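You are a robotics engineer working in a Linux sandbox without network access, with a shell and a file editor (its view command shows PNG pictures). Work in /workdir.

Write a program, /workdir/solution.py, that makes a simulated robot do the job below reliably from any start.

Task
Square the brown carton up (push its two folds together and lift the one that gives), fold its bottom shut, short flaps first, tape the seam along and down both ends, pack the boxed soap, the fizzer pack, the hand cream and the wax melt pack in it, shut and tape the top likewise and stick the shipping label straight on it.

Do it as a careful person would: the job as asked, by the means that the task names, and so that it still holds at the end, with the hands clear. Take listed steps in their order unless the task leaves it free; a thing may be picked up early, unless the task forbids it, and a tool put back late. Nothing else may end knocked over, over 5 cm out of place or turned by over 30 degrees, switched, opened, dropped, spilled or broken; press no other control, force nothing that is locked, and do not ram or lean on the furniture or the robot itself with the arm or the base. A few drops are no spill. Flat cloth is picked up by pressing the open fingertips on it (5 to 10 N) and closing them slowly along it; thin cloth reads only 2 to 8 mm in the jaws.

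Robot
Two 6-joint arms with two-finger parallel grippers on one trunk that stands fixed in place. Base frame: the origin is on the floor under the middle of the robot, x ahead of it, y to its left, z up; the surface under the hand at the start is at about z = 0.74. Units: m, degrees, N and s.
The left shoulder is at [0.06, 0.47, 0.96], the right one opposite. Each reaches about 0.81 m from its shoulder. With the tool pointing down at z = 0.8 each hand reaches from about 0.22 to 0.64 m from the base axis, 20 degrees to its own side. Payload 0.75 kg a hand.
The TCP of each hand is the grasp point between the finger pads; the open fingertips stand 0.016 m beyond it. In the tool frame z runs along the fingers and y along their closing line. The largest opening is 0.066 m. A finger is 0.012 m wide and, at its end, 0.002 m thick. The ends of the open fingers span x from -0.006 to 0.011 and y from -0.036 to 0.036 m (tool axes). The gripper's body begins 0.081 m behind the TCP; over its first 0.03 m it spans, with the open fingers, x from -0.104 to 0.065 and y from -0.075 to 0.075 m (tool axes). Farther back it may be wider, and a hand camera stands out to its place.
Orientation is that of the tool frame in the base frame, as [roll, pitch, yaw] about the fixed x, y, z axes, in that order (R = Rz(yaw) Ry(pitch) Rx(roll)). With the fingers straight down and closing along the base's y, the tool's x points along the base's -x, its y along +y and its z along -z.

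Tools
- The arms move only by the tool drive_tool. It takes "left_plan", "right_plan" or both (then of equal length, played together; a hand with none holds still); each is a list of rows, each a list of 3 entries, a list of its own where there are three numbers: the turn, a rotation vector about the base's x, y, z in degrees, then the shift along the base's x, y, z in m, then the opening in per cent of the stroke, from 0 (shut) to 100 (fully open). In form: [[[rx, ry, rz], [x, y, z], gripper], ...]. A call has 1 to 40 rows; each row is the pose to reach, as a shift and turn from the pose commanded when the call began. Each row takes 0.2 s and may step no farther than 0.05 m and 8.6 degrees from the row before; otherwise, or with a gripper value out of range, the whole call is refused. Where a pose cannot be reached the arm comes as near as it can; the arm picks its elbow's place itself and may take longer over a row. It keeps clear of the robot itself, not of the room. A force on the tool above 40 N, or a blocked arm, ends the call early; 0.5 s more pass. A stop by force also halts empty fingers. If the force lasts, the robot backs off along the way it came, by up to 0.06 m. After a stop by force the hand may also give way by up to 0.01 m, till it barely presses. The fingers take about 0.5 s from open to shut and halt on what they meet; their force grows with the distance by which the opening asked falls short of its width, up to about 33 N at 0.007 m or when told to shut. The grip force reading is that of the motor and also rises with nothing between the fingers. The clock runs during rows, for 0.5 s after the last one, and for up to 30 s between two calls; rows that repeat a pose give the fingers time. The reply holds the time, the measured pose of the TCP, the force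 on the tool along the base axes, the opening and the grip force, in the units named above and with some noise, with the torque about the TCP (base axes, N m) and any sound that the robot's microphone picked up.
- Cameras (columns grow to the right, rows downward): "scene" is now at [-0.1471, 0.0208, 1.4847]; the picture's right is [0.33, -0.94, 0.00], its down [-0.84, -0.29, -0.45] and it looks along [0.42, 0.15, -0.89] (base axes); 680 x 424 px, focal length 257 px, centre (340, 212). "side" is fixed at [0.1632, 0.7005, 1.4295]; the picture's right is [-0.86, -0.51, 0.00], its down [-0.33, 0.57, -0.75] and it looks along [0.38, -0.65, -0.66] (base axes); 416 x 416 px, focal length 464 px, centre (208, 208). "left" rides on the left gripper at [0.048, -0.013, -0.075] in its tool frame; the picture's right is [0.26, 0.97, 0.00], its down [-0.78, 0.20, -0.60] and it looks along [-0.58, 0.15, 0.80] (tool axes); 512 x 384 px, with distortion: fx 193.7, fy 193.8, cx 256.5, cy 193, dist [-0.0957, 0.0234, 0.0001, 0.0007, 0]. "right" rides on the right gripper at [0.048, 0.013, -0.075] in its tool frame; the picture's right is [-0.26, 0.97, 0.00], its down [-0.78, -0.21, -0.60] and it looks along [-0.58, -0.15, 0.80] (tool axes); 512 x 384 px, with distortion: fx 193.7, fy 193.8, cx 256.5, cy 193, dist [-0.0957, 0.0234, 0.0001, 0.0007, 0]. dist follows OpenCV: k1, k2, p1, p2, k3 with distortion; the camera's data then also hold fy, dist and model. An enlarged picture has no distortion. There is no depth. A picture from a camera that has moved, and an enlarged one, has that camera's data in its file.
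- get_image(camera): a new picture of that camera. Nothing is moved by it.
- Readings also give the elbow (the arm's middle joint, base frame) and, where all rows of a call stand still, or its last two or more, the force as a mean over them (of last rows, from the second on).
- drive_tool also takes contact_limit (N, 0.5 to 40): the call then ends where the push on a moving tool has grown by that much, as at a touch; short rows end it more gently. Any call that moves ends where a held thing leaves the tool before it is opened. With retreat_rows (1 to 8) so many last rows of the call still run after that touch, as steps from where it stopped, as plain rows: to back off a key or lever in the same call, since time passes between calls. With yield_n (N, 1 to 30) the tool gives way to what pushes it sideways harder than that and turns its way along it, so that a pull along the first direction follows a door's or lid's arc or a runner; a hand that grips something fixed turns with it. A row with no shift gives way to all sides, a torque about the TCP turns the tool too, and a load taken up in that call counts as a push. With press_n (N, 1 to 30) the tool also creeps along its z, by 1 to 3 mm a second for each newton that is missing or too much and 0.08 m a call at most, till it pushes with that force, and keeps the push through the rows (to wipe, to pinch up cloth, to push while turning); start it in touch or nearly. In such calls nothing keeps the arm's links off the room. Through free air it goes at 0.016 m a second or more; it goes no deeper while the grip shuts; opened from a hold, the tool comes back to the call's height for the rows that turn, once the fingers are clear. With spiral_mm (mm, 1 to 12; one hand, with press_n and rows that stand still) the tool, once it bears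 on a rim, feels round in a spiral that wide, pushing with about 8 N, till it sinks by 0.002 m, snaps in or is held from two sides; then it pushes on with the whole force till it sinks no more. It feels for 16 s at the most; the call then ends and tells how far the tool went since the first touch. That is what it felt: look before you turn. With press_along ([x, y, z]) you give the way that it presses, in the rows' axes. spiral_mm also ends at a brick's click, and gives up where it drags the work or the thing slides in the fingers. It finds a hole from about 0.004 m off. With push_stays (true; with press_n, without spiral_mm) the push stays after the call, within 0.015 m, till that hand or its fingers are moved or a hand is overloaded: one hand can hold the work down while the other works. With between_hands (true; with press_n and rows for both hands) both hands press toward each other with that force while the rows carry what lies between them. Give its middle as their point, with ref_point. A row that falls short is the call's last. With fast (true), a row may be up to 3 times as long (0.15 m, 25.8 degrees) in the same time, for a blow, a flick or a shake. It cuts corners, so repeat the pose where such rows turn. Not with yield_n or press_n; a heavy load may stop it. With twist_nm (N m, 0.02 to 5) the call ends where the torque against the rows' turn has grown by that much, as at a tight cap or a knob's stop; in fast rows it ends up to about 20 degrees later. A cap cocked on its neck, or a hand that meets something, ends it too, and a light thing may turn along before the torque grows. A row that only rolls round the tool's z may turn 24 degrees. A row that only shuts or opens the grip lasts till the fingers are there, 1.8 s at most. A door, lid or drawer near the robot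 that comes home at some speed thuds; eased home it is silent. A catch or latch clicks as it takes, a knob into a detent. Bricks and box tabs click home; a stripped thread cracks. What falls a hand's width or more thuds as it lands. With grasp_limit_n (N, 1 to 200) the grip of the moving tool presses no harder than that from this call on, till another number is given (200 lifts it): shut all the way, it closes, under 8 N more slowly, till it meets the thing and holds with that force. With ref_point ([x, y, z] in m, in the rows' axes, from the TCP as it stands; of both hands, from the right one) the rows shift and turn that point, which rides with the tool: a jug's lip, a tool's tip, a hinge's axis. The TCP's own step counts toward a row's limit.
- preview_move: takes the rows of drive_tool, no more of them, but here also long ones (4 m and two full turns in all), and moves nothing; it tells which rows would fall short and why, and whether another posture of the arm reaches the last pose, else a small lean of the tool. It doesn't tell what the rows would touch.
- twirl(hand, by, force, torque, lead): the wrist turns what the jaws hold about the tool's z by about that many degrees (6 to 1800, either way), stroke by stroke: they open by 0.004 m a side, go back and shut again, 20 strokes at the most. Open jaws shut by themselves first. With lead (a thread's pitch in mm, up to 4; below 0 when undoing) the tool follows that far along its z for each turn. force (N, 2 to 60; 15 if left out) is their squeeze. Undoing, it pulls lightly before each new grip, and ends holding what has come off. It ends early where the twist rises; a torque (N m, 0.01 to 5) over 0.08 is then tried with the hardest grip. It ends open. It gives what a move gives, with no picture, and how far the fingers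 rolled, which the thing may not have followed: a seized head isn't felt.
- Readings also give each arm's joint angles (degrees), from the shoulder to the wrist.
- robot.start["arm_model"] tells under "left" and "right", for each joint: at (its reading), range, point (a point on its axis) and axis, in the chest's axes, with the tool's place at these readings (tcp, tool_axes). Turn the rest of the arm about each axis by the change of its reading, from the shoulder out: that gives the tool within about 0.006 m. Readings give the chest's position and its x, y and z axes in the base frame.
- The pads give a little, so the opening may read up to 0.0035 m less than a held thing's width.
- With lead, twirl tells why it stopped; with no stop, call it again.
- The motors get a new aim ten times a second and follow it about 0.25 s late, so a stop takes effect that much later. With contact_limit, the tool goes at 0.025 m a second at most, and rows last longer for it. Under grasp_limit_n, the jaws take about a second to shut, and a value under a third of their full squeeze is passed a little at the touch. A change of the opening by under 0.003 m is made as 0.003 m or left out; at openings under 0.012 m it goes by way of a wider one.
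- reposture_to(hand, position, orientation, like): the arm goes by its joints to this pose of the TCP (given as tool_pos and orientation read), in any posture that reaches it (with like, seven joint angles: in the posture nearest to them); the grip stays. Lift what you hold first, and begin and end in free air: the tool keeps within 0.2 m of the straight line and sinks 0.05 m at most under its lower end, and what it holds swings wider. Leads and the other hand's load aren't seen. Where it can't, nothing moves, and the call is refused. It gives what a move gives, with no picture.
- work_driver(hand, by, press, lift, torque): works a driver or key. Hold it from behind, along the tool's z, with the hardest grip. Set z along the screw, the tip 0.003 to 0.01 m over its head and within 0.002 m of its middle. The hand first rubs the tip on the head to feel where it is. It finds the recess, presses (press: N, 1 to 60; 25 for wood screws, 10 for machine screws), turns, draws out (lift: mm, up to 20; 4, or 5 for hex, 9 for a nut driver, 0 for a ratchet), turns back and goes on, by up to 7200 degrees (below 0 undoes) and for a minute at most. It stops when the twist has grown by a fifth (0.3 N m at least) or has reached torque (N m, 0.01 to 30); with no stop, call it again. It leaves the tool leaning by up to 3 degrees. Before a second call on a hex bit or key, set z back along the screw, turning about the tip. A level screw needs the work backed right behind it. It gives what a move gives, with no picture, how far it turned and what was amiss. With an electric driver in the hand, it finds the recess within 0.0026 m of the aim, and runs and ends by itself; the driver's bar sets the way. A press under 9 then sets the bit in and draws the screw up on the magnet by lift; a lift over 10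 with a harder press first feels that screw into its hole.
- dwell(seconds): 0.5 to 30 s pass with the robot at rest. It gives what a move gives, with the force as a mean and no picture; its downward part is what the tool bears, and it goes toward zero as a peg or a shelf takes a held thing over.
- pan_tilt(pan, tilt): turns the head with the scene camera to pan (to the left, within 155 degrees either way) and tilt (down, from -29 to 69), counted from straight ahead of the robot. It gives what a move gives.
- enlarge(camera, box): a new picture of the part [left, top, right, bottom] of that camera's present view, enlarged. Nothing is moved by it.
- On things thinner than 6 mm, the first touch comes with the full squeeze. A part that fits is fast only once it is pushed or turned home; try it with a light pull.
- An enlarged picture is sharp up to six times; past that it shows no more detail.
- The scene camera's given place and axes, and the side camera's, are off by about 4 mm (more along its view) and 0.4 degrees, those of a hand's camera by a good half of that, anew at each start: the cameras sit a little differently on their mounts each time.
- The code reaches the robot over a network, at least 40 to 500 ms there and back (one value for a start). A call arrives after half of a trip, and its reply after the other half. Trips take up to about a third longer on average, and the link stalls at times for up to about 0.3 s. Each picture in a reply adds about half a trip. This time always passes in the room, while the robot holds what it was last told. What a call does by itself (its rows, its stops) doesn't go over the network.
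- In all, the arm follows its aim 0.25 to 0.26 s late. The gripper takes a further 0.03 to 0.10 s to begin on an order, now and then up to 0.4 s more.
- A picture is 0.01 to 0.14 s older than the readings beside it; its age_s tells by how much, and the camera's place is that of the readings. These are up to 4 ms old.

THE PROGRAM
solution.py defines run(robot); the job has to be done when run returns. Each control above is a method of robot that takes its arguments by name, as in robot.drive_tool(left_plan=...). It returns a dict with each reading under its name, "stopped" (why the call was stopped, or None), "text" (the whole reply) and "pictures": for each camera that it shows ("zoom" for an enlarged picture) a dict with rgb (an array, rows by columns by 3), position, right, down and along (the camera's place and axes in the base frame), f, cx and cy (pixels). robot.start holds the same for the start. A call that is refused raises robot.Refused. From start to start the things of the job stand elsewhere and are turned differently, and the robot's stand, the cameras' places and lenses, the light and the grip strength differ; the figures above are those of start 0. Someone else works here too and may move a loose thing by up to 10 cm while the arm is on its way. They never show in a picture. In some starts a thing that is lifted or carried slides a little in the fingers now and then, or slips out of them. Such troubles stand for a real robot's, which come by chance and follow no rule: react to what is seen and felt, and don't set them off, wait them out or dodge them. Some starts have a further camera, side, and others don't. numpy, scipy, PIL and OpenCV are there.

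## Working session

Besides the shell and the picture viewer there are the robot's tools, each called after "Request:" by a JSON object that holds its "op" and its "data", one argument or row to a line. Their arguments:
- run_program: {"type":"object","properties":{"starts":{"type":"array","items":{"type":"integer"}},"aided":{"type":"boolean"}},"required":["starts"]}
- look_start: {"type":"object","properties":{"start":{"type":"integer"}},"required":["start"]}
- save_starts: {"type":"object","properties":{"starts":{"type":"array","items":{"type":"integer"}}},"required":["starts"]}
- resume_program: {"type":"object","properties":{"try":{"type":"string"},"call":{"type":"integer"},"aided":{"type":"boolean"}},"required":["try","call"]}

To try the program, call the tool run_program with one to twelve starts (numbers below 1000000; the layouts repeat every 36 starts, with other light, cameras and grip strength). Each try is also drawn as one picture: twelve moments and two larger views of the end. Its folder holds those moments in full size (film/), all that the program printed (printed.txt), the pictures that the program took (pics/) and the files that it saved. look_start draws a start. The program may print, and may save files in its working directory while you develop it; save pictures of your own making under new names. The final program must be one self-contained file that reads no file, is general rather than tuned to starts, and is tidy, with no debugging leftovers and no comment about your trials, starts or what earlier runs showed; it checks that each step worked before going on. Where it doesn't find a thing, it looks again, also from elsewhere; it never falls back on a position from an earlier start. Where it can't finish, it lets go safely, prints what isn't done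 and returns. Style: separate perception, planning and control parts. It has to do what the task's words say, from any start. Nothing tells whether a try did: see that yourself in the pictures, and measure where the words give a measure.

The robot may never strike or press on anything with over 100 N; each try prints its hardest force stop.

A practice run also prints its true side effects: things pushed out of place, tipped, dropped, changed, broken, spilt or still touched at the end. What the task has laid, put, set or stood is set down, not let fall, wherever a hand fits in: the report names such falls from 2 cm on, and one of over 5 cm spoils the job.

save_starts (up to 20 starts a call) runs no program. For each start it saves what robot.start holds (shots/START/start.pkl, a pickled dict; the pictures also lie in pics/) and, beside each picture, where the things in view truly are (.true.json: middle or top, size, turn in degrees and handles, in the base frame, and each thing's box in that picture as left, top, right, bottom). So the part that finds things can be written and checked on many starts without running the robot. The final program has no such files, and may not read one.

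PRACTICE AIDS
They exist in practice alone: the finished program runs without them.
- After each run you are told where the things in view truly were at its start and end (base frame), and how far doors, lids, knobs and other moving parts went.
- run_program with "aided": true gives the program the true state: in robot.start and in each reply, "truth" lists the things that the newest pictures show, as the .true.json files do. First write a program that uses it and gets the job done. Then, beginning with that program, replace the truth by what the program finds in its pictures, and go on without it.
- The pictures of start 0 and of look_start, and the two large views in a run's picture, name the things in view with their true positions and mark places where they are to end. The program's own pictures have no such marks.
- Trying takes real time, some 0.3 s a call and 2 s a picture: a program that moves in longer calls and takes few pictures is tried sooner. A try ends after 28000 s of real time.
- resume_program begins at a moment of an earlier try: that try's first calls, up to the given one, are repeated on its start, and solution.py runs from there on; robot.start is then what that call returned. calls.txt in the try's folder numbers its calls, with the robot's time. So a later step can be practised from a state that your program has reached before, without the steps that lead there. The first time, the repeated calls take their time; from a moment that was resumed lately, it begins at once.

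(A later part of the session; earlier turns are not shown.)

```bash
cd /workdir && cat src/worker.py
```

```text
from finding import *
from planning import *
import contextlib

# ======================================================================
# Control: looking, moving about and moving things
# ======================================================================

SURVEY_POSTURES = np.array([[13.0, 11, 112, 76, 47, -120], [10, 18, 106, 63, 56, -133], [4, -6, 115, 42, 63, -139],
                            [67, 48, 54, -86, 79, -131], [75, 53, 56, -93, 87, -12], [64, 37, 57, -61, 62, 132],
                            [10, -38, 140, 41, 49, 38], [-7, 23, 107, 81, 87, 49]])
SURVEY_PATCHES = np.array([[0.8, 0.0, 0.88], [0.58, 0.3, 0.76], [0.4, -0.24, 0.79], [0.35, 0.05, 0.74],
                           [0.6, -0.02, 0.76], [0.6, 0.6, 0.79]])
OTHER = {"left": "right", "right": "left"}


def gap(first, second):
    """How far two poses of a thing are apart, counting a degree as 2 mm; a plain box is the same after half a turn."""
    turns = [np.eye(3)] + [turn(axis, 180) for axis in np.eye(3) if len(first.parts) == 1]
    return norm(first.place - second.place) + 0.002 * min(norm(rotvec(first.axes @ G @ second.axes.T)) for G in turns)


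def cocked(thing, pivot, play):
    """A thing turned about a point by a rotation vector in its own axes."""
    G = turn(thing.axes @ play)
    return thing.moved(pivot + G @ (thing.place - pivot), G @ thing.axes)


def checked(plan, what, least=-0.008):
    """The option of a plan (option, margin), if there is room for it."""
    option, room = plan
    if option is None or room < least:
        raise Failure(f"there is no room to {what}")
    return option


class Worker:
    """The robot with what it knows of the bench."""

    def __init__(self, robot):
        self.robot = robot
        self.arms = Arms(robot)
        self.cameras = Cameras(robot, self.arms)
        self.bench, self.things, self.cast, self.packed = None, {}, {}, set()
        self.held = dict.fromkeys(HANDS)  # name, and the thing in tool axes
        self.taken = dict.fromkeys(HANDS)  # the thing as it lay, and the waypoint at which it was gripped

    # ---- looking

    def arm(self, hand):
        blocks = arm_blocks(hand, self.arms.joints(hand), self.arms.width(hand))
        return blocks + (self.carried(hand).blocks() if self.held[hand] else [])

    def carried(self, hand):
        (p, R), thing = self.arms.pose(hand), self.held[hand][1]
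        return thing.moved(p + R @ thing.place, R @ thing.axes)

    def sight(self, view):
        screens = [block for hand in HANDS if hand != view.camera
                   for block in arm_blocks(hand, self.arms.joints(hand), self.arms.width(hand))]
        return Sight(view, self.cast[view.camera], screens + [ROBOT_PLATE])

    def look(self, point, width):
        return self.sight(self.cameras.close_up(np.asarray(point, float), width))

    def glance(self, hand):
        return self.sight(self.cameras.take(hand))

    def look_from(self, hand, point, facing):
        """Take a hand to where its camera sees a point, from the side of a direction if it can."""
        self.go(hand, checked(plan_view(hand, point, facing, self.obstacles(hand)), "look from nearby", 0.005), hold=2)
        return self.glance(hand)

    def round_about(self, *left_out):
        return all_blocks(thing for name, thing in self.things.items() if name not in left_out + ("unknown",))

    def calibrate(self):
        """Look at the bench from all round, and learn from that where the hands and cameras truly are."""
        self.arms.reply = self.robot.pan_tilt(pan=5, tilt=50)
        self.arms.travel(left=[PARK], right=[PARK])
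        self.cameras.take("scene")
        views = [self.cameras.close_up(point, 0.45) for point in SURVEY_PATCHES]
        for hand in HANDS:
            for posture in SURVEY_POSTURES:
                self.arms.travel(**{hand: [posture]}, hold=2)
                views.append(self.cameras.take(hand))
            self.arms.travel(**{hand: [PARK]})
        support = calibrate(self.cameras, views)
        for hand in HANDS:
            self.arms.adopt(hand)
        for camera in self.cameras.error:
            own = [view.camera == camera for view in views]
            if support[own].sum() < 20:
                raise Failure(f"the {camera} camera saw too little to be calibrated")
            self.cast[camera] = bench_shade(list(itertools.compress(views, own)))

    def seek(self, name, finder, point, width, hands=()):
        """Find a thing round a point; failing that in a wider view with the arms away, then from the hands."""
        def as_it_is():
            return [self.look(point, width)] + [self.glance(hand) for hand in hands]

        def with_arms_away():
            self.park(*HANDS)
            return [self.look(point, 2 * width)]

        def from_hand(hand):
            return [self.look_from(hand, np.asarray(point, float), unit(on_table(shoulder(hand)) - on_table(point)))]

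        near = "left" if point[1] > 0 else "right"
        for looking in (as_it_is, with_arms_away, lambda: from_hand(near), lambda: from_hand(OTHER[near])):
            thing = finder(looking(), self.round_about(name))
            if thing is not None:
                self.things[name] = thing
                return thing
        raise Failure(f"the {name} is not to be seen")

    def track(self, name, *hands):
        """Bring a resting thing's pose up to date, also through the cameras of hands; tells how far it was off."""
        thing, others = self.things[name], self.round_about(name)
        sights = [self.look(thing.place, 0.62 if name in ("carton", "gun") else 0.3)] + [self.glance(hand) for hand in hands]
        if name == "carton":
            found = find_carton(sights, others, [thing])
        else:
            fit = fit_gun(sights, thing, others) if name == "gun" else search(sights, thing, 0.012, 8, others)
            found = best_fit([fit], THING_SEEN + 0.1)
        self.things[name] = found or self.find_again(name)
        return gap(thing, self.things[name])

    def inspect_carton(self, *guesses, shears=(), walls=(), angles=(), hands=()):
        """Find the carton in one of the guessed states, and measure its shear and the upper flaps of some walls."""
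        def finder(sights, others):
            carton = find_carton(sights, others, guesses, shears)
            if carton is None or not walls:
                return carton
            return refine(sights, fit_flaps(sights, carton, others, walls, angles), others)[0]

        return self.seek("carton", finder, guesses[0].place, 0.62, hands)

    def review(self):
        """Make sure that the loose things still lie where they were."""
        sights = [self.look((0.56, 0.1, TABLE), 1.0)]
        for name in [name for name in ("gun", *PACKS) if name in self.things and name not in self.packed]:
            match = Match(sights, self.things[name], self.round_about(name))
            if match.colour_count > 40 and match.colour_support()[0] < 0.6:
                self.track(name)

    def find_again(self, name):
        last = self.things[name]
        if name == "carton":
            return self.inspect_carton(last)
        if name in PACKS:
            return self.seek(name, lambda sights, others: find_pack(name, sights, others, self.bench.floor_at, PACK_ATTITUDES), last.place, 0.5)
        return self.seek(name, {"gun": find_gun, "label": find_label}[name], last.place, 0.6)

    def check_hold(self, hand, sight, plays=(), lasting=False):
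        """Fit the pose of what a hand holds, which may have slid between the pads; tells how far it was off.

        plays are rotation vectors, in its own axes, by which it may also be cocked, for the moment or lastingly.
        """
        (name, before), (p, R), others, fits = self.held[hand], self.arms.pose(hand), self.round_about(), []
        pads = R[:, [2, 0, 1]]
        if name == "label":
            fits.append(fit_held_label(sight, self.carried(hand), p, pads))
        for play in plays:
            thing, support = search([sight], cocked(self.carried(hand), p, play), 0.02, 30, others, pads, 2)
            fits.append(refine_freely([sight], thing, others, pads) if lasting else (cocked(thing, p, -play), support))
        found = best_fit(fits, 0.4)
        if found is None:
            raise Failure(f"the {name} is not seen in the {hand} hand")
        self.held[hand] = name, in_hand(found, p, R)
        return gap(before, self.held[hand][1])

    # ---- moving

    def obstacles(self, hand):
        return (self.bench.solids() if self.bench else [ROBOT_PLATE]) + self.arm(OTHER[hand])

    def ensure(self, done):
        if not done:
            reply = self.arms.reply
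            reason = reply["stopped"] or "; ".join(line for line in reply["text"].split("\n") if "out of reach" in line)
            raise (Slipped if "left the tool" in reason else Failure)("a move ended early: " + reason)

    def go(self, hand, goal, bend=1, hold=1):
        """Take a hand through free air to a waypoint or a posture."""
        opening = self.arms.grip[hand]
        if not isinstance(goal, np.ndarray):
            goal, opening = posture_for(hand, goal, bend), opening if goal[2] is None else goal[2]
        if np.abs(goal - self.arms.aim[hand]).max() > 0.5 or opening != self.arms.grip[hand]:
            load = skin_of(self.held[hand][1].blocks(), 0.025) if self.held[hand] else None
            way, _ = plan_transit(hand, self.arms.aim[hand], goal, opening, self.obstacles(hand), load)
            self.ensure(self.arms.travel(**{hand: way[:-1] + [(*forward(hand, goal), opening)]}, hold=hold, bend=np.sign(goal[4])))

    def go_both(self, row, bends=None):
        for hand in HANDS:
            self.go(hand, row[hand], bends[hand] if bends else 1)

    def park(self, *hands):
        for hand in hands:
            self.go(hand, PARK)

    def move(self, hand, waypoints, **options):
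        self.ensure(self.arms.move(**{hand: waypoints}, **options))

    def move_both(self, rows, **options):
        self.ensure(self.arms.move(**route_of(rows), **options))

    def settle(self, *hands, **options):
        self.arms.settle(*hands, **options)
        self.ensure(not self.arms.reply["stopped"])

    def withdraw(self, hand, shift):
        """End any push, then shift a hand."""
        p, R = self.arms.aimed(hand)
        self.move(hand, [(p, R, None, 0 * Z), (p + shift, R)], step=0.015)

    def lag(self, hand):
        return self.arms.aimed(hand)[0] - self.arms.pose(hand)[0]

    def wait(self, seconds):
        self.arms.reply = self.robot.dwell(seconds=seconds)

    def pick_up(self, hand, name, held, grasp):
        self.held[hand], self.taken[hand] = (name, held), (self.things.pop(name), grasp)

    def give_up(self, hand, thing):
        self.things[self.held[hand][0]], self.held[hand] = thing, None
        self.arms.load[hand], self.arms.point[hand] = (0.0, np.zeros(3)), np.zeros(3)

    def set_down(self, hand, waypoint):
        """Lower what a hand holds to a waypoint, and on till it touches."""
        for depth in np.arange(0, 0.031, 0.005):
            self.move(hand, [(waypoint[0] - depth * Z, waypoint[1], None, -5 * Z)], step=0.005, hold=2)
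            self.robot.say("set down", depth, self.lag(hand))
            if self.lag(hand)[2] < 0.002:
                break
        self.move(hand, [(waypoint[0] - (depth + self.lag(hand)[2]) * Z, waypoint[1], None, -Z)], hold=0)

    def put_back(self, hand):
        """Set a held thing down where it was taken."""
        thing, grasp = self.taken[hand]
        opening, grasp = grasp[2], raised(grasp, 0 * Z, 0)
        self.go(hand, raised(grasp, 0.16 * Z + 0.04 * unit(on_table(shoulder(hand)) - on_table(grasp[0]))))
        self.move(hand, [raised(grasp, 0.02 * Z)], step=0.008)
        self.move(hand, [(*grasp[:3], -4 * Z)], step=0.004, hold=2)
        self.give_up(hand, thing)
        self.move(hand, [raised(grasp, 0 * Z, opening)], hold=3)
        self.withdraw(hand, 0.06 * Z)

    def back_off(self):
        """After a trouble: take the hands away from whatever they touch, and put back what they hold."""
        for hand in HANDS:
            self.arms.adopt(hand)
            if self.held[hand] and self.held[hand][0] != "label" and self.arms.width(hand) < 0.01:
                self.give_up(hand, self.taken[hand][0].moved(np.r_[self.carried(hand).place[:2], self.taken[hand][0].place[2]]))
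            opening = self.arms.grip[hand] if self.held[hand] else max(self.arms.grip[hand], 20)
            self.arms.move(**{hand: [(None, None, opening)]}, hold=3)
        for hand in HANDS:
            p, R = self.arms.aimed(hand)
            back = 0 * Z if self.held[hand] else -0.05 * R[:, 2]
            with contextlib.suppress(Failure):
                self.move(hand, [(p + back, R), (p + back + np.clip(1.0 - p[2], 0, 0.08) * Z, R)], step=0.01)
        for hand in sorted(HANDS, key=lambda hand: self.held[hand] is not None):
            if self.held[hand] and self.held[hand][0] != "label":
                self.put_back(hand)
            self.park(hand)

    def approach(self, name, hovering, *cameras):
        """Take hands to the row hovering(thing) beside a thing, again if the thing has been moved meanwhile."""
        for _ in range(4):
            row = hovering(self.things[name])
            for hand in row:
                self.go(hand, row[hand])
            self.settle(*row, tolerance=0.003)
            if self.track(name, *cameras) < 0.012:
                return self.things[name]
        raise Failure(f"the {name} does not stay in its place")

    def pull(self, pressing, start, goal, force):
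        """Press the hands of the row pressing(pose, height, push) on a thing and move it over the table.

        The hands are aimed at the height where they feel the thing, and as far ahead as they lag.
        """
        shifts = dict.fromkeys(pressing(start, 0, 0 * Z), 0 * Z)
        for parts in ((0,), (0,), np.linspace(0.15, 0.6, 4), (0.75, 0.9), (1,)):
            self.move_both([{hand: (waypoint[0] + shifts[hand], *waypoint[1:]) for hand, waypoint in pressing(pose, 0, push).items()}
                            for pose, push in dragged(start, goal, force, parts)], step=0.008, swing=3, hold=2)
            shifts = {hand: np.r_[self.lag(hand)[:2] * (parts[0] > 0), shift[2] - self.lag(hand)[2]] for hand, shift in shifts.items()}

    def drag(self, name, pressing, goal, force, *cameras):
        """Press on top of a thing with the row pressing(pose, height, push) and drag it to a goal."""
        start = self.approach(name, lambda thing: pressing(thing, 0.04, 0 * Z), *cameras)
        self.move_both([pressing(start, 0.01, 0 * Z)], step=0.01, hold=0)
        self.pull(pressing, start, goal, force)
        self.move_both([pressing(goal, 0.002, 0 * Z), pressing(goal, 0.045, 0 * Z)], step=0.012)
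        self.things[name] = goal
        self.track(name, *cameras)
```

```bash
cd /workdir && cat src/planning.py
```

```text
from routes import *
import functools
import itertools

# ======================================================================
# Planning: where the work is done, and the ways there
# ======================================================================

STIFFNESS = 700.0  # N/m of an arm, roughly
ROOM = 0.012  # a margin with which a plan is taken at once
PARK = np.array([-25.0, -15, 100, 0, 85, -25])
SEAM_YAW = 45.0
KNOB_REACH = 0.74  # of the right hand, along the table from its shoulder
GUN_SWIVEL = 57.0  # the tilt of the fingers on the tape gun at which its handle lies against the hand
FARTHEST_IN = "wax melt pack"  # whose place takes the longest reach
WRIST_BEND = {"left": 1, "right": -1}  # for the squeeze


class Bench:
    """What is known of the things on the bench; a thing that is held is not listed."""

    def __init__(self, things, edge, bare_depth):
        self.things, self.edge = things, edge
        packs = [things[name] for name in PACKS]
        things["board"], things["feeder"] = board(packs), feeder(things["label"])
        side = max(0.38, things["board"].blocks()[0].skin(1)[:, 1].max() + 0.02)
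        strips = [(side, side + 0.04), (side + 0.04, side + 0.1), (side + 0.1, side + 0.2)]
        blocks = [span((max(0.4, bare_depth(*ys) - 0.01), 1), (ys[0], 1), (TABLE, 0.84)) for ys in strips]
        blocks += [span((0.66, 1), (side + 0.04, 1), (TABLE, 0.97)), span((0.8, 1), (-0.3, 0.2), (TABLE, 1.05))]
        things["unknown"] = Thing(blocks, np.zeros(3), np.eye(3))

    def floor_at(self, point):
        """The height of the board, or off it of the table."""
        under = np.r_[point[:2], TABLE + BOARD / 2]
        return TABLE + BOARD * (self.things["board"].blocks()[0].distance(under) < 0)

    def solids(self, *left_out):
        """The blocks of all things but the named ones."""
        return all_blocks(thing for name, thing in self.things.items() if name not in left_out) + [ROBOT_PLATE]


def clearance(points, blocks):
    """The least distance of points from blocks, up to 0.1 m."""
    middle = points.mean(0)
    least, radius = 0.1, np.linalg.norm(points - middle, axis=1).max()
    for block in blocks:
        if block.distance(middle) - radius < least:
            least = min(least, block.distance(points).min())
    return least


def skin_of(blocks, spacing=0.015):
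    return np.vstack([block.skin(spacing) for block in blocks])


@functools.lru_cache(None)
def hand_skin(opening):
    """Points on the gripper's body and on its fingers, close enough on the edges not to miss a flap."""
    return [np.vstack([skin_of(parts, 0.02)] + [part.edges(0.005)[0] for part in parts]) for parts in hand_parts(opening / 100 * STROKE)]


def arm_clearance(hand, q, opening, blocks, load=None):
    """How far an arm, and the points of its load in tool axes, are from blocks, and the hand's body from the table."""
    p, R, joints, _ = arm_chain(hand, q)
    body, fingers = (p + points @ R.T for points in hand_skin(round(opening)))
    points = np.vstack([body, fingers] + ([] if load is None else [p + load @ R.T]))
    return min(body[:, 2].min() - TABLE, clearance(points, blocks), clearance(np.linspace(*joints[2:4], 8), blocks) - 0.035)


def posture_for(hand, waypoint, bend=1):
    return nearest_posture(hand, within_reach(hand, *waypoint[:2]), waypoint[1], np.array([0, 0, 0, 0, 900.0 * bend, 0]))


def margin(hand, waypoints, blocks, load=None, bend=1):
    """How far a hand stays, at waypoints, from its limits and from blocks."""
    least = 0.1
    for p, R, opening, push in waypoints:
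        wrist = p - WRIST_TO_TCP * R[:, 2] - shoulder(hand)
        spare = REACH - max(norm(wrist), norm(wrist + push / STIFFNESS))
        if spare < 0:
            return spare - 0.05
        q = posture_for(hand, (p, R), bend)
        angles = min(joint_margin(q) - 3, abs(q[4]) - 12)
        least = min(least, 2 * spare, 0.002 * angles, arm_clearance(hand, q, opening, blocks, load))
    return least


def rows_margin(rows, blocks, bends=None):
    return min(margin(hand, waypoints, blocks, bend=bends[hand] if bends else 1) for hand, waypoints in route_of(rows).items())


def choose(options, margins, enough=ROOM):
    """The first option whose margins, of which there is a series, are all enough; else the one with the most."""
    best, most = None, -np.inf
    for option in options:
        least = np.inf
        for value in margins(option):
            least = min(least, value)
            if least <= most:
                break
        if least > most + 0.001:
            best, most = option, least
        if most >= enough:
            break
    return best, most


def spots(xs, ys, yaws, liked, liked_yaw):
    """Places (x, y) and yaws on a grid, those nearest to the liked ones first."""
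    options = [(np.array([x, y]), yaw) for x, y, yaw in itertools.product(xs, ys, yaws)]
    return sorted(options, key=lambda o: norm(o[0] - liked[:2]) + 0.002 * abs(o[1] - liked_yaw))


def carton_clearance(carton, blocks):
    return clearance(skin_of(carton.blocks(), 0.03), blocks)


def footprint_clearance(carton, blocks):
    """How far a flat carton is from blocks as seen from above, however thin they are."""
    return carton_clearance(carton, [Block(block.centre, 2 * block.half + 0.3 * Z, block.axes, None, block.is_round) for block in blocks])


def opened(flat, shear):
    """The flat carton opened to a shear, with its lower wall where it is."""
    return flat.changed(shear).shifted(WIDTH / 2 * (cosd(flat.shear) - cosd(shear)) * flat.axes[:, 0], 0)


def tube_from(carton):
    """Where the opened carton is to lie, so that the right hand reaches far enough over it."""
    crease, left = lower_crease(carton, -1), carton.axes[:, 0]
    return lying_carton(crease + (LENGTH / 2 - np.clip(crease[1] + 0.015, 0, 0.12)) * left, carton.yaw, 90)


def opening_margins(bench, flat, wary):
    """Margins for squaring the carton up where it lies; wary is the extra room to leave the right hand."""
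    ground, floors, tube = bench.solids("carton")[:-1], dict.fromkeys(HANDS, 0.0), tube_from(flat)
    yield margin("right", [right_fold(flat, 2, 0.0, FEELING_GAP), overfolding(tube, 135)], ground) - wary
    yield margin("left", [left_stop(flat, 0.001, FEELING_GAP), left_stop(flat, 0.03, FEELING_GAP)], ground)
    yield rows_margin([opening(flat, floors, 30, 20, 0), opening(flat, floors, 80, 8, 0)], ground)
    yield footprint_clearance(flat, ground) + 0.008
    yield min(carton_clearance(carton, [ROBOT_PLATE]) for carton in (opened(flat, 15), opened(flat, 35), tube)) + 0.002
    yield min(carton_clearance(tube, ground) + 0.004, carton_clearance(opened(tube, 135), ground) + 0.015)


def plan_opening(bench, wary=0.0):
    """Where the flat carton is slid to be squared up."""
    now, ground = bench.things["carton"], bench.solids("carton")[:-1]

    def margins(flat):
        yield from opening_margins(bench, flat, wary)
        yield footprint_clearance(between(now, flat, 0.5), ground) + 0.015

    nearest = max(0.33, bench.edge + 0.07)
    options = spots(nearest + 0.015 * np.arange(6), np.arange(-0.1, 0.17, 0.0075), (90, 83, 97, 76),
                    np.array([nearest, min(now.place[1], 0.07)]), 90)
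    return choose((lying_carton(spot, yaw, 2) for spot, yaw in options), margins)


def plan_sliding(flat, goal, blocks):
    """Where each hand presses on the flat carton, to slide it to a goal."""
    def spot_for(hand):
        options = itertools.product((0.135, 0.115, 0.095, 0.075, 0.055), (0, 0.02, 0.04))
        return choose(options, lambda spot: (margin(hand, [sliding(pose, spots=dict.fromkeys(HANDS, spot))[hand]], blocks)
                                             for pose in (flat, goal)), 0.025)[0]

    return {hand: spot_for(hand) for hand in HANDS}


def beyond_knob_reach(tool):
    return max(0, norm(on_table(tool.place) - on_table(shoulder("right"))) - KNOB_REACH)


def plan_gun_push(tool, blocks):
    """How far the left hand pushes the gun along, to bring its knob within the right hand's reach."""
    def margins(way):
        goal = tool.shifted(way * tool.axes[:, 0], 0)
        yield margin("left", [behind_handle(tool, 0.015), behind_handle(tool, -way)], blocks)
        yield clearance(skin_of(goal.blocks()), blocks)
        yield 0.005 - 0.2 * beyond_knob_reach(goal)

    return choose(np.arange(0.03, 0.13, 0.01), margins, 0.005)


def plan_stance(tool, goal, blocks):
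    """The bearing and tilt of the right hand's fingers on the gun's knob, for dragging it to a goal."""
    outward = heading(tool.place + goal.place - 2 * shoulder("right")) - between(tool, goal, 0.5).yaw

    def margins(stance):
        for pose in (tool, goal):
            yield margin("right", [at_knob(pose, stance, height, opening=75) for height in (0, 0.03)], blocks + pose.blocks()[-1:])

    return choose(((outward + swing, tilt) for tilt in (40, 30, 47, 53) for swing in (0, -10, 10, -20, 20)), margins)


def gun_margins(tool, tilt, blocks):
    """Margins for taking the gun up from where it lies."""
    grasp = gun_grasp(tool, tilt)
    yield margin("left", [grasp, raised(grasp, 0.05 * Z)], blocks)


def gun_options(bench, may_drag=True):
    """Poses in which the gun lies or to which it can be dragged, each with a tilt for taking it and a margin."""
    now, blocks = bench.things["gun"], bench.solids("gun", "carton")
    places = spots(np.arange(0.48, 0.67, 0.025), np.arange(-0.17, 0.07, 0.025), (0, 12, 24), now.place, 0)
    options = []
    for tool in [now] + [now.moved(np.r_[spot, now.place[2]], rot_z(angle) @ now.axes) for spot, angle in places if may_drag]:
        rooms = {tilt: min(gun_margins(tool, tilt, blocks)) for tilt in (50, 45, 40, 30)}
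        way = np.inf
        if tool is not now and max(rooms.values()) > 0:
            way = min(clearance(skin_of(between(now, tool, part).blocks()), blocks) for part in (0.5, 1))
        options += [(tool, tilt, min(room, way)) for tilt, room in rooms.items() if min(room, way) > 0]
    return options


def plan_gun(options, carton):
    """The option of gun_options to use beside the standing carton."""
    blocks = carton.folded(90, 45).blocks()

    def margins(option):
        tool, tilt, room = option
        yield room
        yield clearance(skin_of(tool.blocks()), blocks) - 0.01
        yield from gun_margins(tool, tilt, blocks)
        if tool is not options[0][0]:
            yield margin("right", [at_knob(tool, (heading(tool.place - shoulder("right")) - tool.yaw, 48), opening=75)], blocks)

    return choose(options, margins)


def usual_hold():
    """How the gun hangs in the left hand."""
    tool = gun(np.zeros(3), np.eye(3))
    return in_hand(tool, *gun_grasp(tool, GUN_SWIVEL)[:2])


def plan_standing(bench, shut):
    """Where the lying carton is stood up, with its lower flaps shut or not."""
    lying, blocks = bench.things["carton"], bench.solids("carton")
    lasting = bench.solids("carton", "gun", *(PACKS if shut else ()))[:-1]
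    guns, held = gun_options(bench), usual_hold()
    load, item = skin_of(held.blocks(), 0.025), pack(FARTHEST_IN, np.zeros(3), np.eye(3))
    pack_held = in_hand(item, *pack_grasp(item, 1, 1, 25)[:2])

    def margins(carton):
        yield margin("right", [holding_shut(carton, 0.07, 0, 16, HOLDING_TWIST), holding_shut(carton, 0.07, 0.07)], blocks)
        yield carton_clearance(carton.folded(0, -60 * shut), blocks) - 0.005
        yield rows_margin([short_flaps(carton, 0), long_flaps(carton, -60 * shut), long_flaps(carton, 90)], blocks)
        yield min(carton_clearance(rolled(lying, carton, angle), blocks[:-1]) for angle in (40, 60, 75))
        yield margin("right", [rolling(lying, carton, angle) for angle in (45, 90)], blocks)
        yield margin("left", [taping(carton, held, -0.145, -0.06, 90), taping(carton, held, 0.14, -0.058, 33),
                              taping(carton, held, 0.16, -0.05, 58)], lasting, load)
        yield plan_gun(guns, carton)[1]
        if shut:
            yield margin("left", packing(FARTHEST_IN, pack_held, carton, (0, 0, 13, -5))[0], []) + 0.008

    nearest = max(0.335, bench.edge + 0.085)
    options = spots(nearest + 0.015 * np.arange(5), np.arange(-0.09, 0.13, 0.015), (SEAM_YAW,), np.array([nearest, 0.06]), SEAM_YAW)
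    return choose((standing_carton(spot, yaw, 90 * shut) for spot, yaw in options), margins)


def plan_lying(bench):
    """Where the carton, standing with its taped bottom up, is laid down."""
    standing, blocks = bench.things["carton"], bench.solids("carton")[:-1]

    def margins(lying):
        poses = [tipped(standing, lying, carried, angle, 0) for carried, angle in ((1, 90), (1, 60), (1, 0), (0.5, 0))]
        for pose in poses:
            yield rows_margin([squeezing(pose), squeezing(pose, 0.02)], blocks, WRIST_BEND)
        yield margin("right", [rolling(lying, standing, 0)], blocks)
        yield min(carton_clearance(pose, blocks) for pose in poses)

    nearest = max(0.335, bench.edge + 0.07)
    options = spots(nearest + 0.015 * np.arange(6), np.arange(-0.06, 0.2, 0.015), (90, 80, 70, 100), np.array([nearest, 0.09]), 90)
    return choose((lying_carton(spot, yaw, 90, [[0] * 4, [90] * 4]) for spot, yaw in options), margins)


def plan_long_fold(carton, angle, blocks):
    """How far along from their middle the long flaps, which stand at an angle, are pushed."""
    def margins(along):
        yield rows_margin(round_long_flaps(carton.shifted(along * carton.axes[:, 0], 0), angle), blocks)

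    return choose((0, 0.015, 0.03, 0.045), margins, 0.022)[0]


def plan_view(hand, point, facing, blocks):
    """A pose from which a hand's camera sees a point, best of all from the side of a direction."""
    options = [touch(point - distance * axes[:, 2], axes, 100) for swing in (0, 30, -30, 60, -60) for tilt in (45, 30, 60)
               for distance in (0.14, 0.2) for spin in (0, 180) for axes in [tilted(rot_z(swing) @ -facing, tilt) @ rot_z(spin)]]
    return choose(options, lambda option: [margin(hand, [option], blocks)], 0.025)


def plan_pack_grasp(item, blocks):
    """A waypoint from which the left hand takes a pack, and the pack's pose in the shut hand."""
    size = 2 * item.parts[0].half
    sides = [k for k in range(3) if size[k] < 0.055 and abs(item.axes[2, k]) < 0.5]
    options = sorted(itertools.product(sides, (1, -1), (25, 12, 35), (0, 8, -8, 15, -15), (0, 10, -10, 20, -20)),
                     key=lambda o: abs(o[2] - 25) + 2 * abs(o[3]) + 1.2 * abs(o[4]))

    def margins(option):
        grasp = pack_grasp(item, *option)
        yield margin("left", [grasp, drawn_up(grasp, 0.04)], blocks)
        yield margin("left", [grasp, drawn_up(grasp, 0.008)], item.blocks()) + 0.0005

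    option, room = choose(options, margins, 0.005)
    return (pack_grasp(item, *option), in_hand(item, *pack_grasp(item, *option[:3])[:2])), room


def plan_pack_drag(item, blocks):
    """A place, nearer to the left shoulder, from which a pack can be taken."""
    options = [nearer("left", item, distance, swing) for distance in (0.04, 0.06, 0.08, 0.11, 0.14) for swing in (0, 25, -25)]

    def margins(goal):
        yield min(clearance(skin_of(between(item, goal, part).blocks()) + 0.01 * Z, blocks) for part in (0.3, 0.6, 1))
        yield plan_pack_grasp(goal, blocks)[1]

    return choose(options, margins, 0.005)


def packing_walls(carton):
    """The walls and upper flaps of the open carton as thick blocks; the flaps, which give, are set back."""
    return [Block(block.centre - (0.015 + back) * block.axes[:, 1], 2 * block.half + 0.03 * Y, block.axes)
            for first, back in ((0, 0), (2, 0.005)) for block in carton.blocks()[first::3]]


def plan_pack_place(name, held, carton, packed):
    """The waypoints that bring a held pack down to its place in the carton, beside the packed blocks, and its pose there."""
    walls, skin = packing_walls(carton), held.blocks()[0].skin(0.01)

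    def margins(option):
        way = option[0]
        yield min(clearance(p + skin @ R.T, walls + packed) for p, R, _, _ in way[2:])
        for waypoint in way[::-1]:
            yield margin("left", [waypoint], walls + [block.grown(-0.004) for block in packed])

    stances = sorted(itertools.product((0, -0.005, 0.005), (0, 0.005, 0.01, -0.005), (16, 13, 19, 10, 7), (0, -5, 5, -10, 10, 15)),
                     key=lambda o: 1500 * abs(o[0]) + 500 * abs(o[1]) + 0.5 * abs(o[2] - 14) + 0.7 * abs(o[3]))
    return choose((packing(name, held, carton, stance) for stance in stances), margins, 0.006)


def plan_label_place(held, carton, blocks):
    """A goal for the label on the carton's top, beside which the hand that holds it has room."""
    def margins(goal):
        yield margin("right", [label_laying(goal, held, 0.009), label_laying(goal, held, 0.013, 20, LABEL_SLIP)], blocks)
        yield margin("left", [label_pressing(goal, along, 0, 8) for along in (0.042, -0.038)], [])

    return choose((label_goal(carton, along) for along in (0, 0.015, 0.03, -0.02, 0.045)), margins)


def plan_label_pinch(sheet, carton, blocks):
    """How the label is to sit in the fingers, and the angle by which they peel it up."""
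    def margins(option):
        held, peel = option
        yield margin("right", [label_pinch(sheet, held, 70, back, peel) for back in (0.035, 0)], [ROBOT_PLATE])
        yield plan_label_place(held, carton, blocks)[1]

    return choose([(label_hold(bearing), peel) for bearing, peel in ((75, 20), (80, 24), (85, 28), (90, 30), (68, 18))], margins)


def plan_labelling(bench):
    """Where the shut carton is to stand, so that there is room for the hand with the label."""
    carton, blocks = bench.things["carton"], bench.solids("carton", "label")

    def margins(goal):
        yield carton_clearance(goal, blocks) + 0.01
        yield plan_label_pinch(bench.things["label"], goal, blocks)[1]

    return choose((carton.shifted(shift * Y, 0) for shift in (0, 0.03, 0.045, 0.06, 0.08)), margins)


def lifted(q, angle):
    """A posture with the whole arm swung up at the shoulder."""
    return q - angle * np.eye(6)[1]


def plan_transit(hand, start, goal, opening, blocks, load=None):
    """Postures through which an arm gets from one posture to another without touching blocks."""
    def room(q):
        p, R = forward(hand, q)
        return min(arm_clearance(hand, q, opening, blocks, load), (p + R @ TIP)[2] - TABLE)

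    ends = np.array([start, goal])
    rooms = np.array([room(start), room(goal)])

    def margins(way):
        for a, b in zip([start] + way, way):
            for q in np.linspace(a, b, int(np.abs(b - a).max() / 5) + 2)[1:]:
                allowed = np.minimum(rooms - 0.003 + 0.001 * np.abs(q - ends).max(1), 0.025).min()
                yield room(q) - allowed

    ways = [[goal]]
    for angle in (8, 16, 28):
        ways += [[lifted(start, angle), goal], [lifted(goal, angle), goal], [lifted(start, angle), lifted(goal, angle), goal]]
    ways += [[lifted(start, angle), PARK, lifted(goal, angle), goal] for angle in (0, 16, 28)]
    return choose(ways, margins, 0)
```

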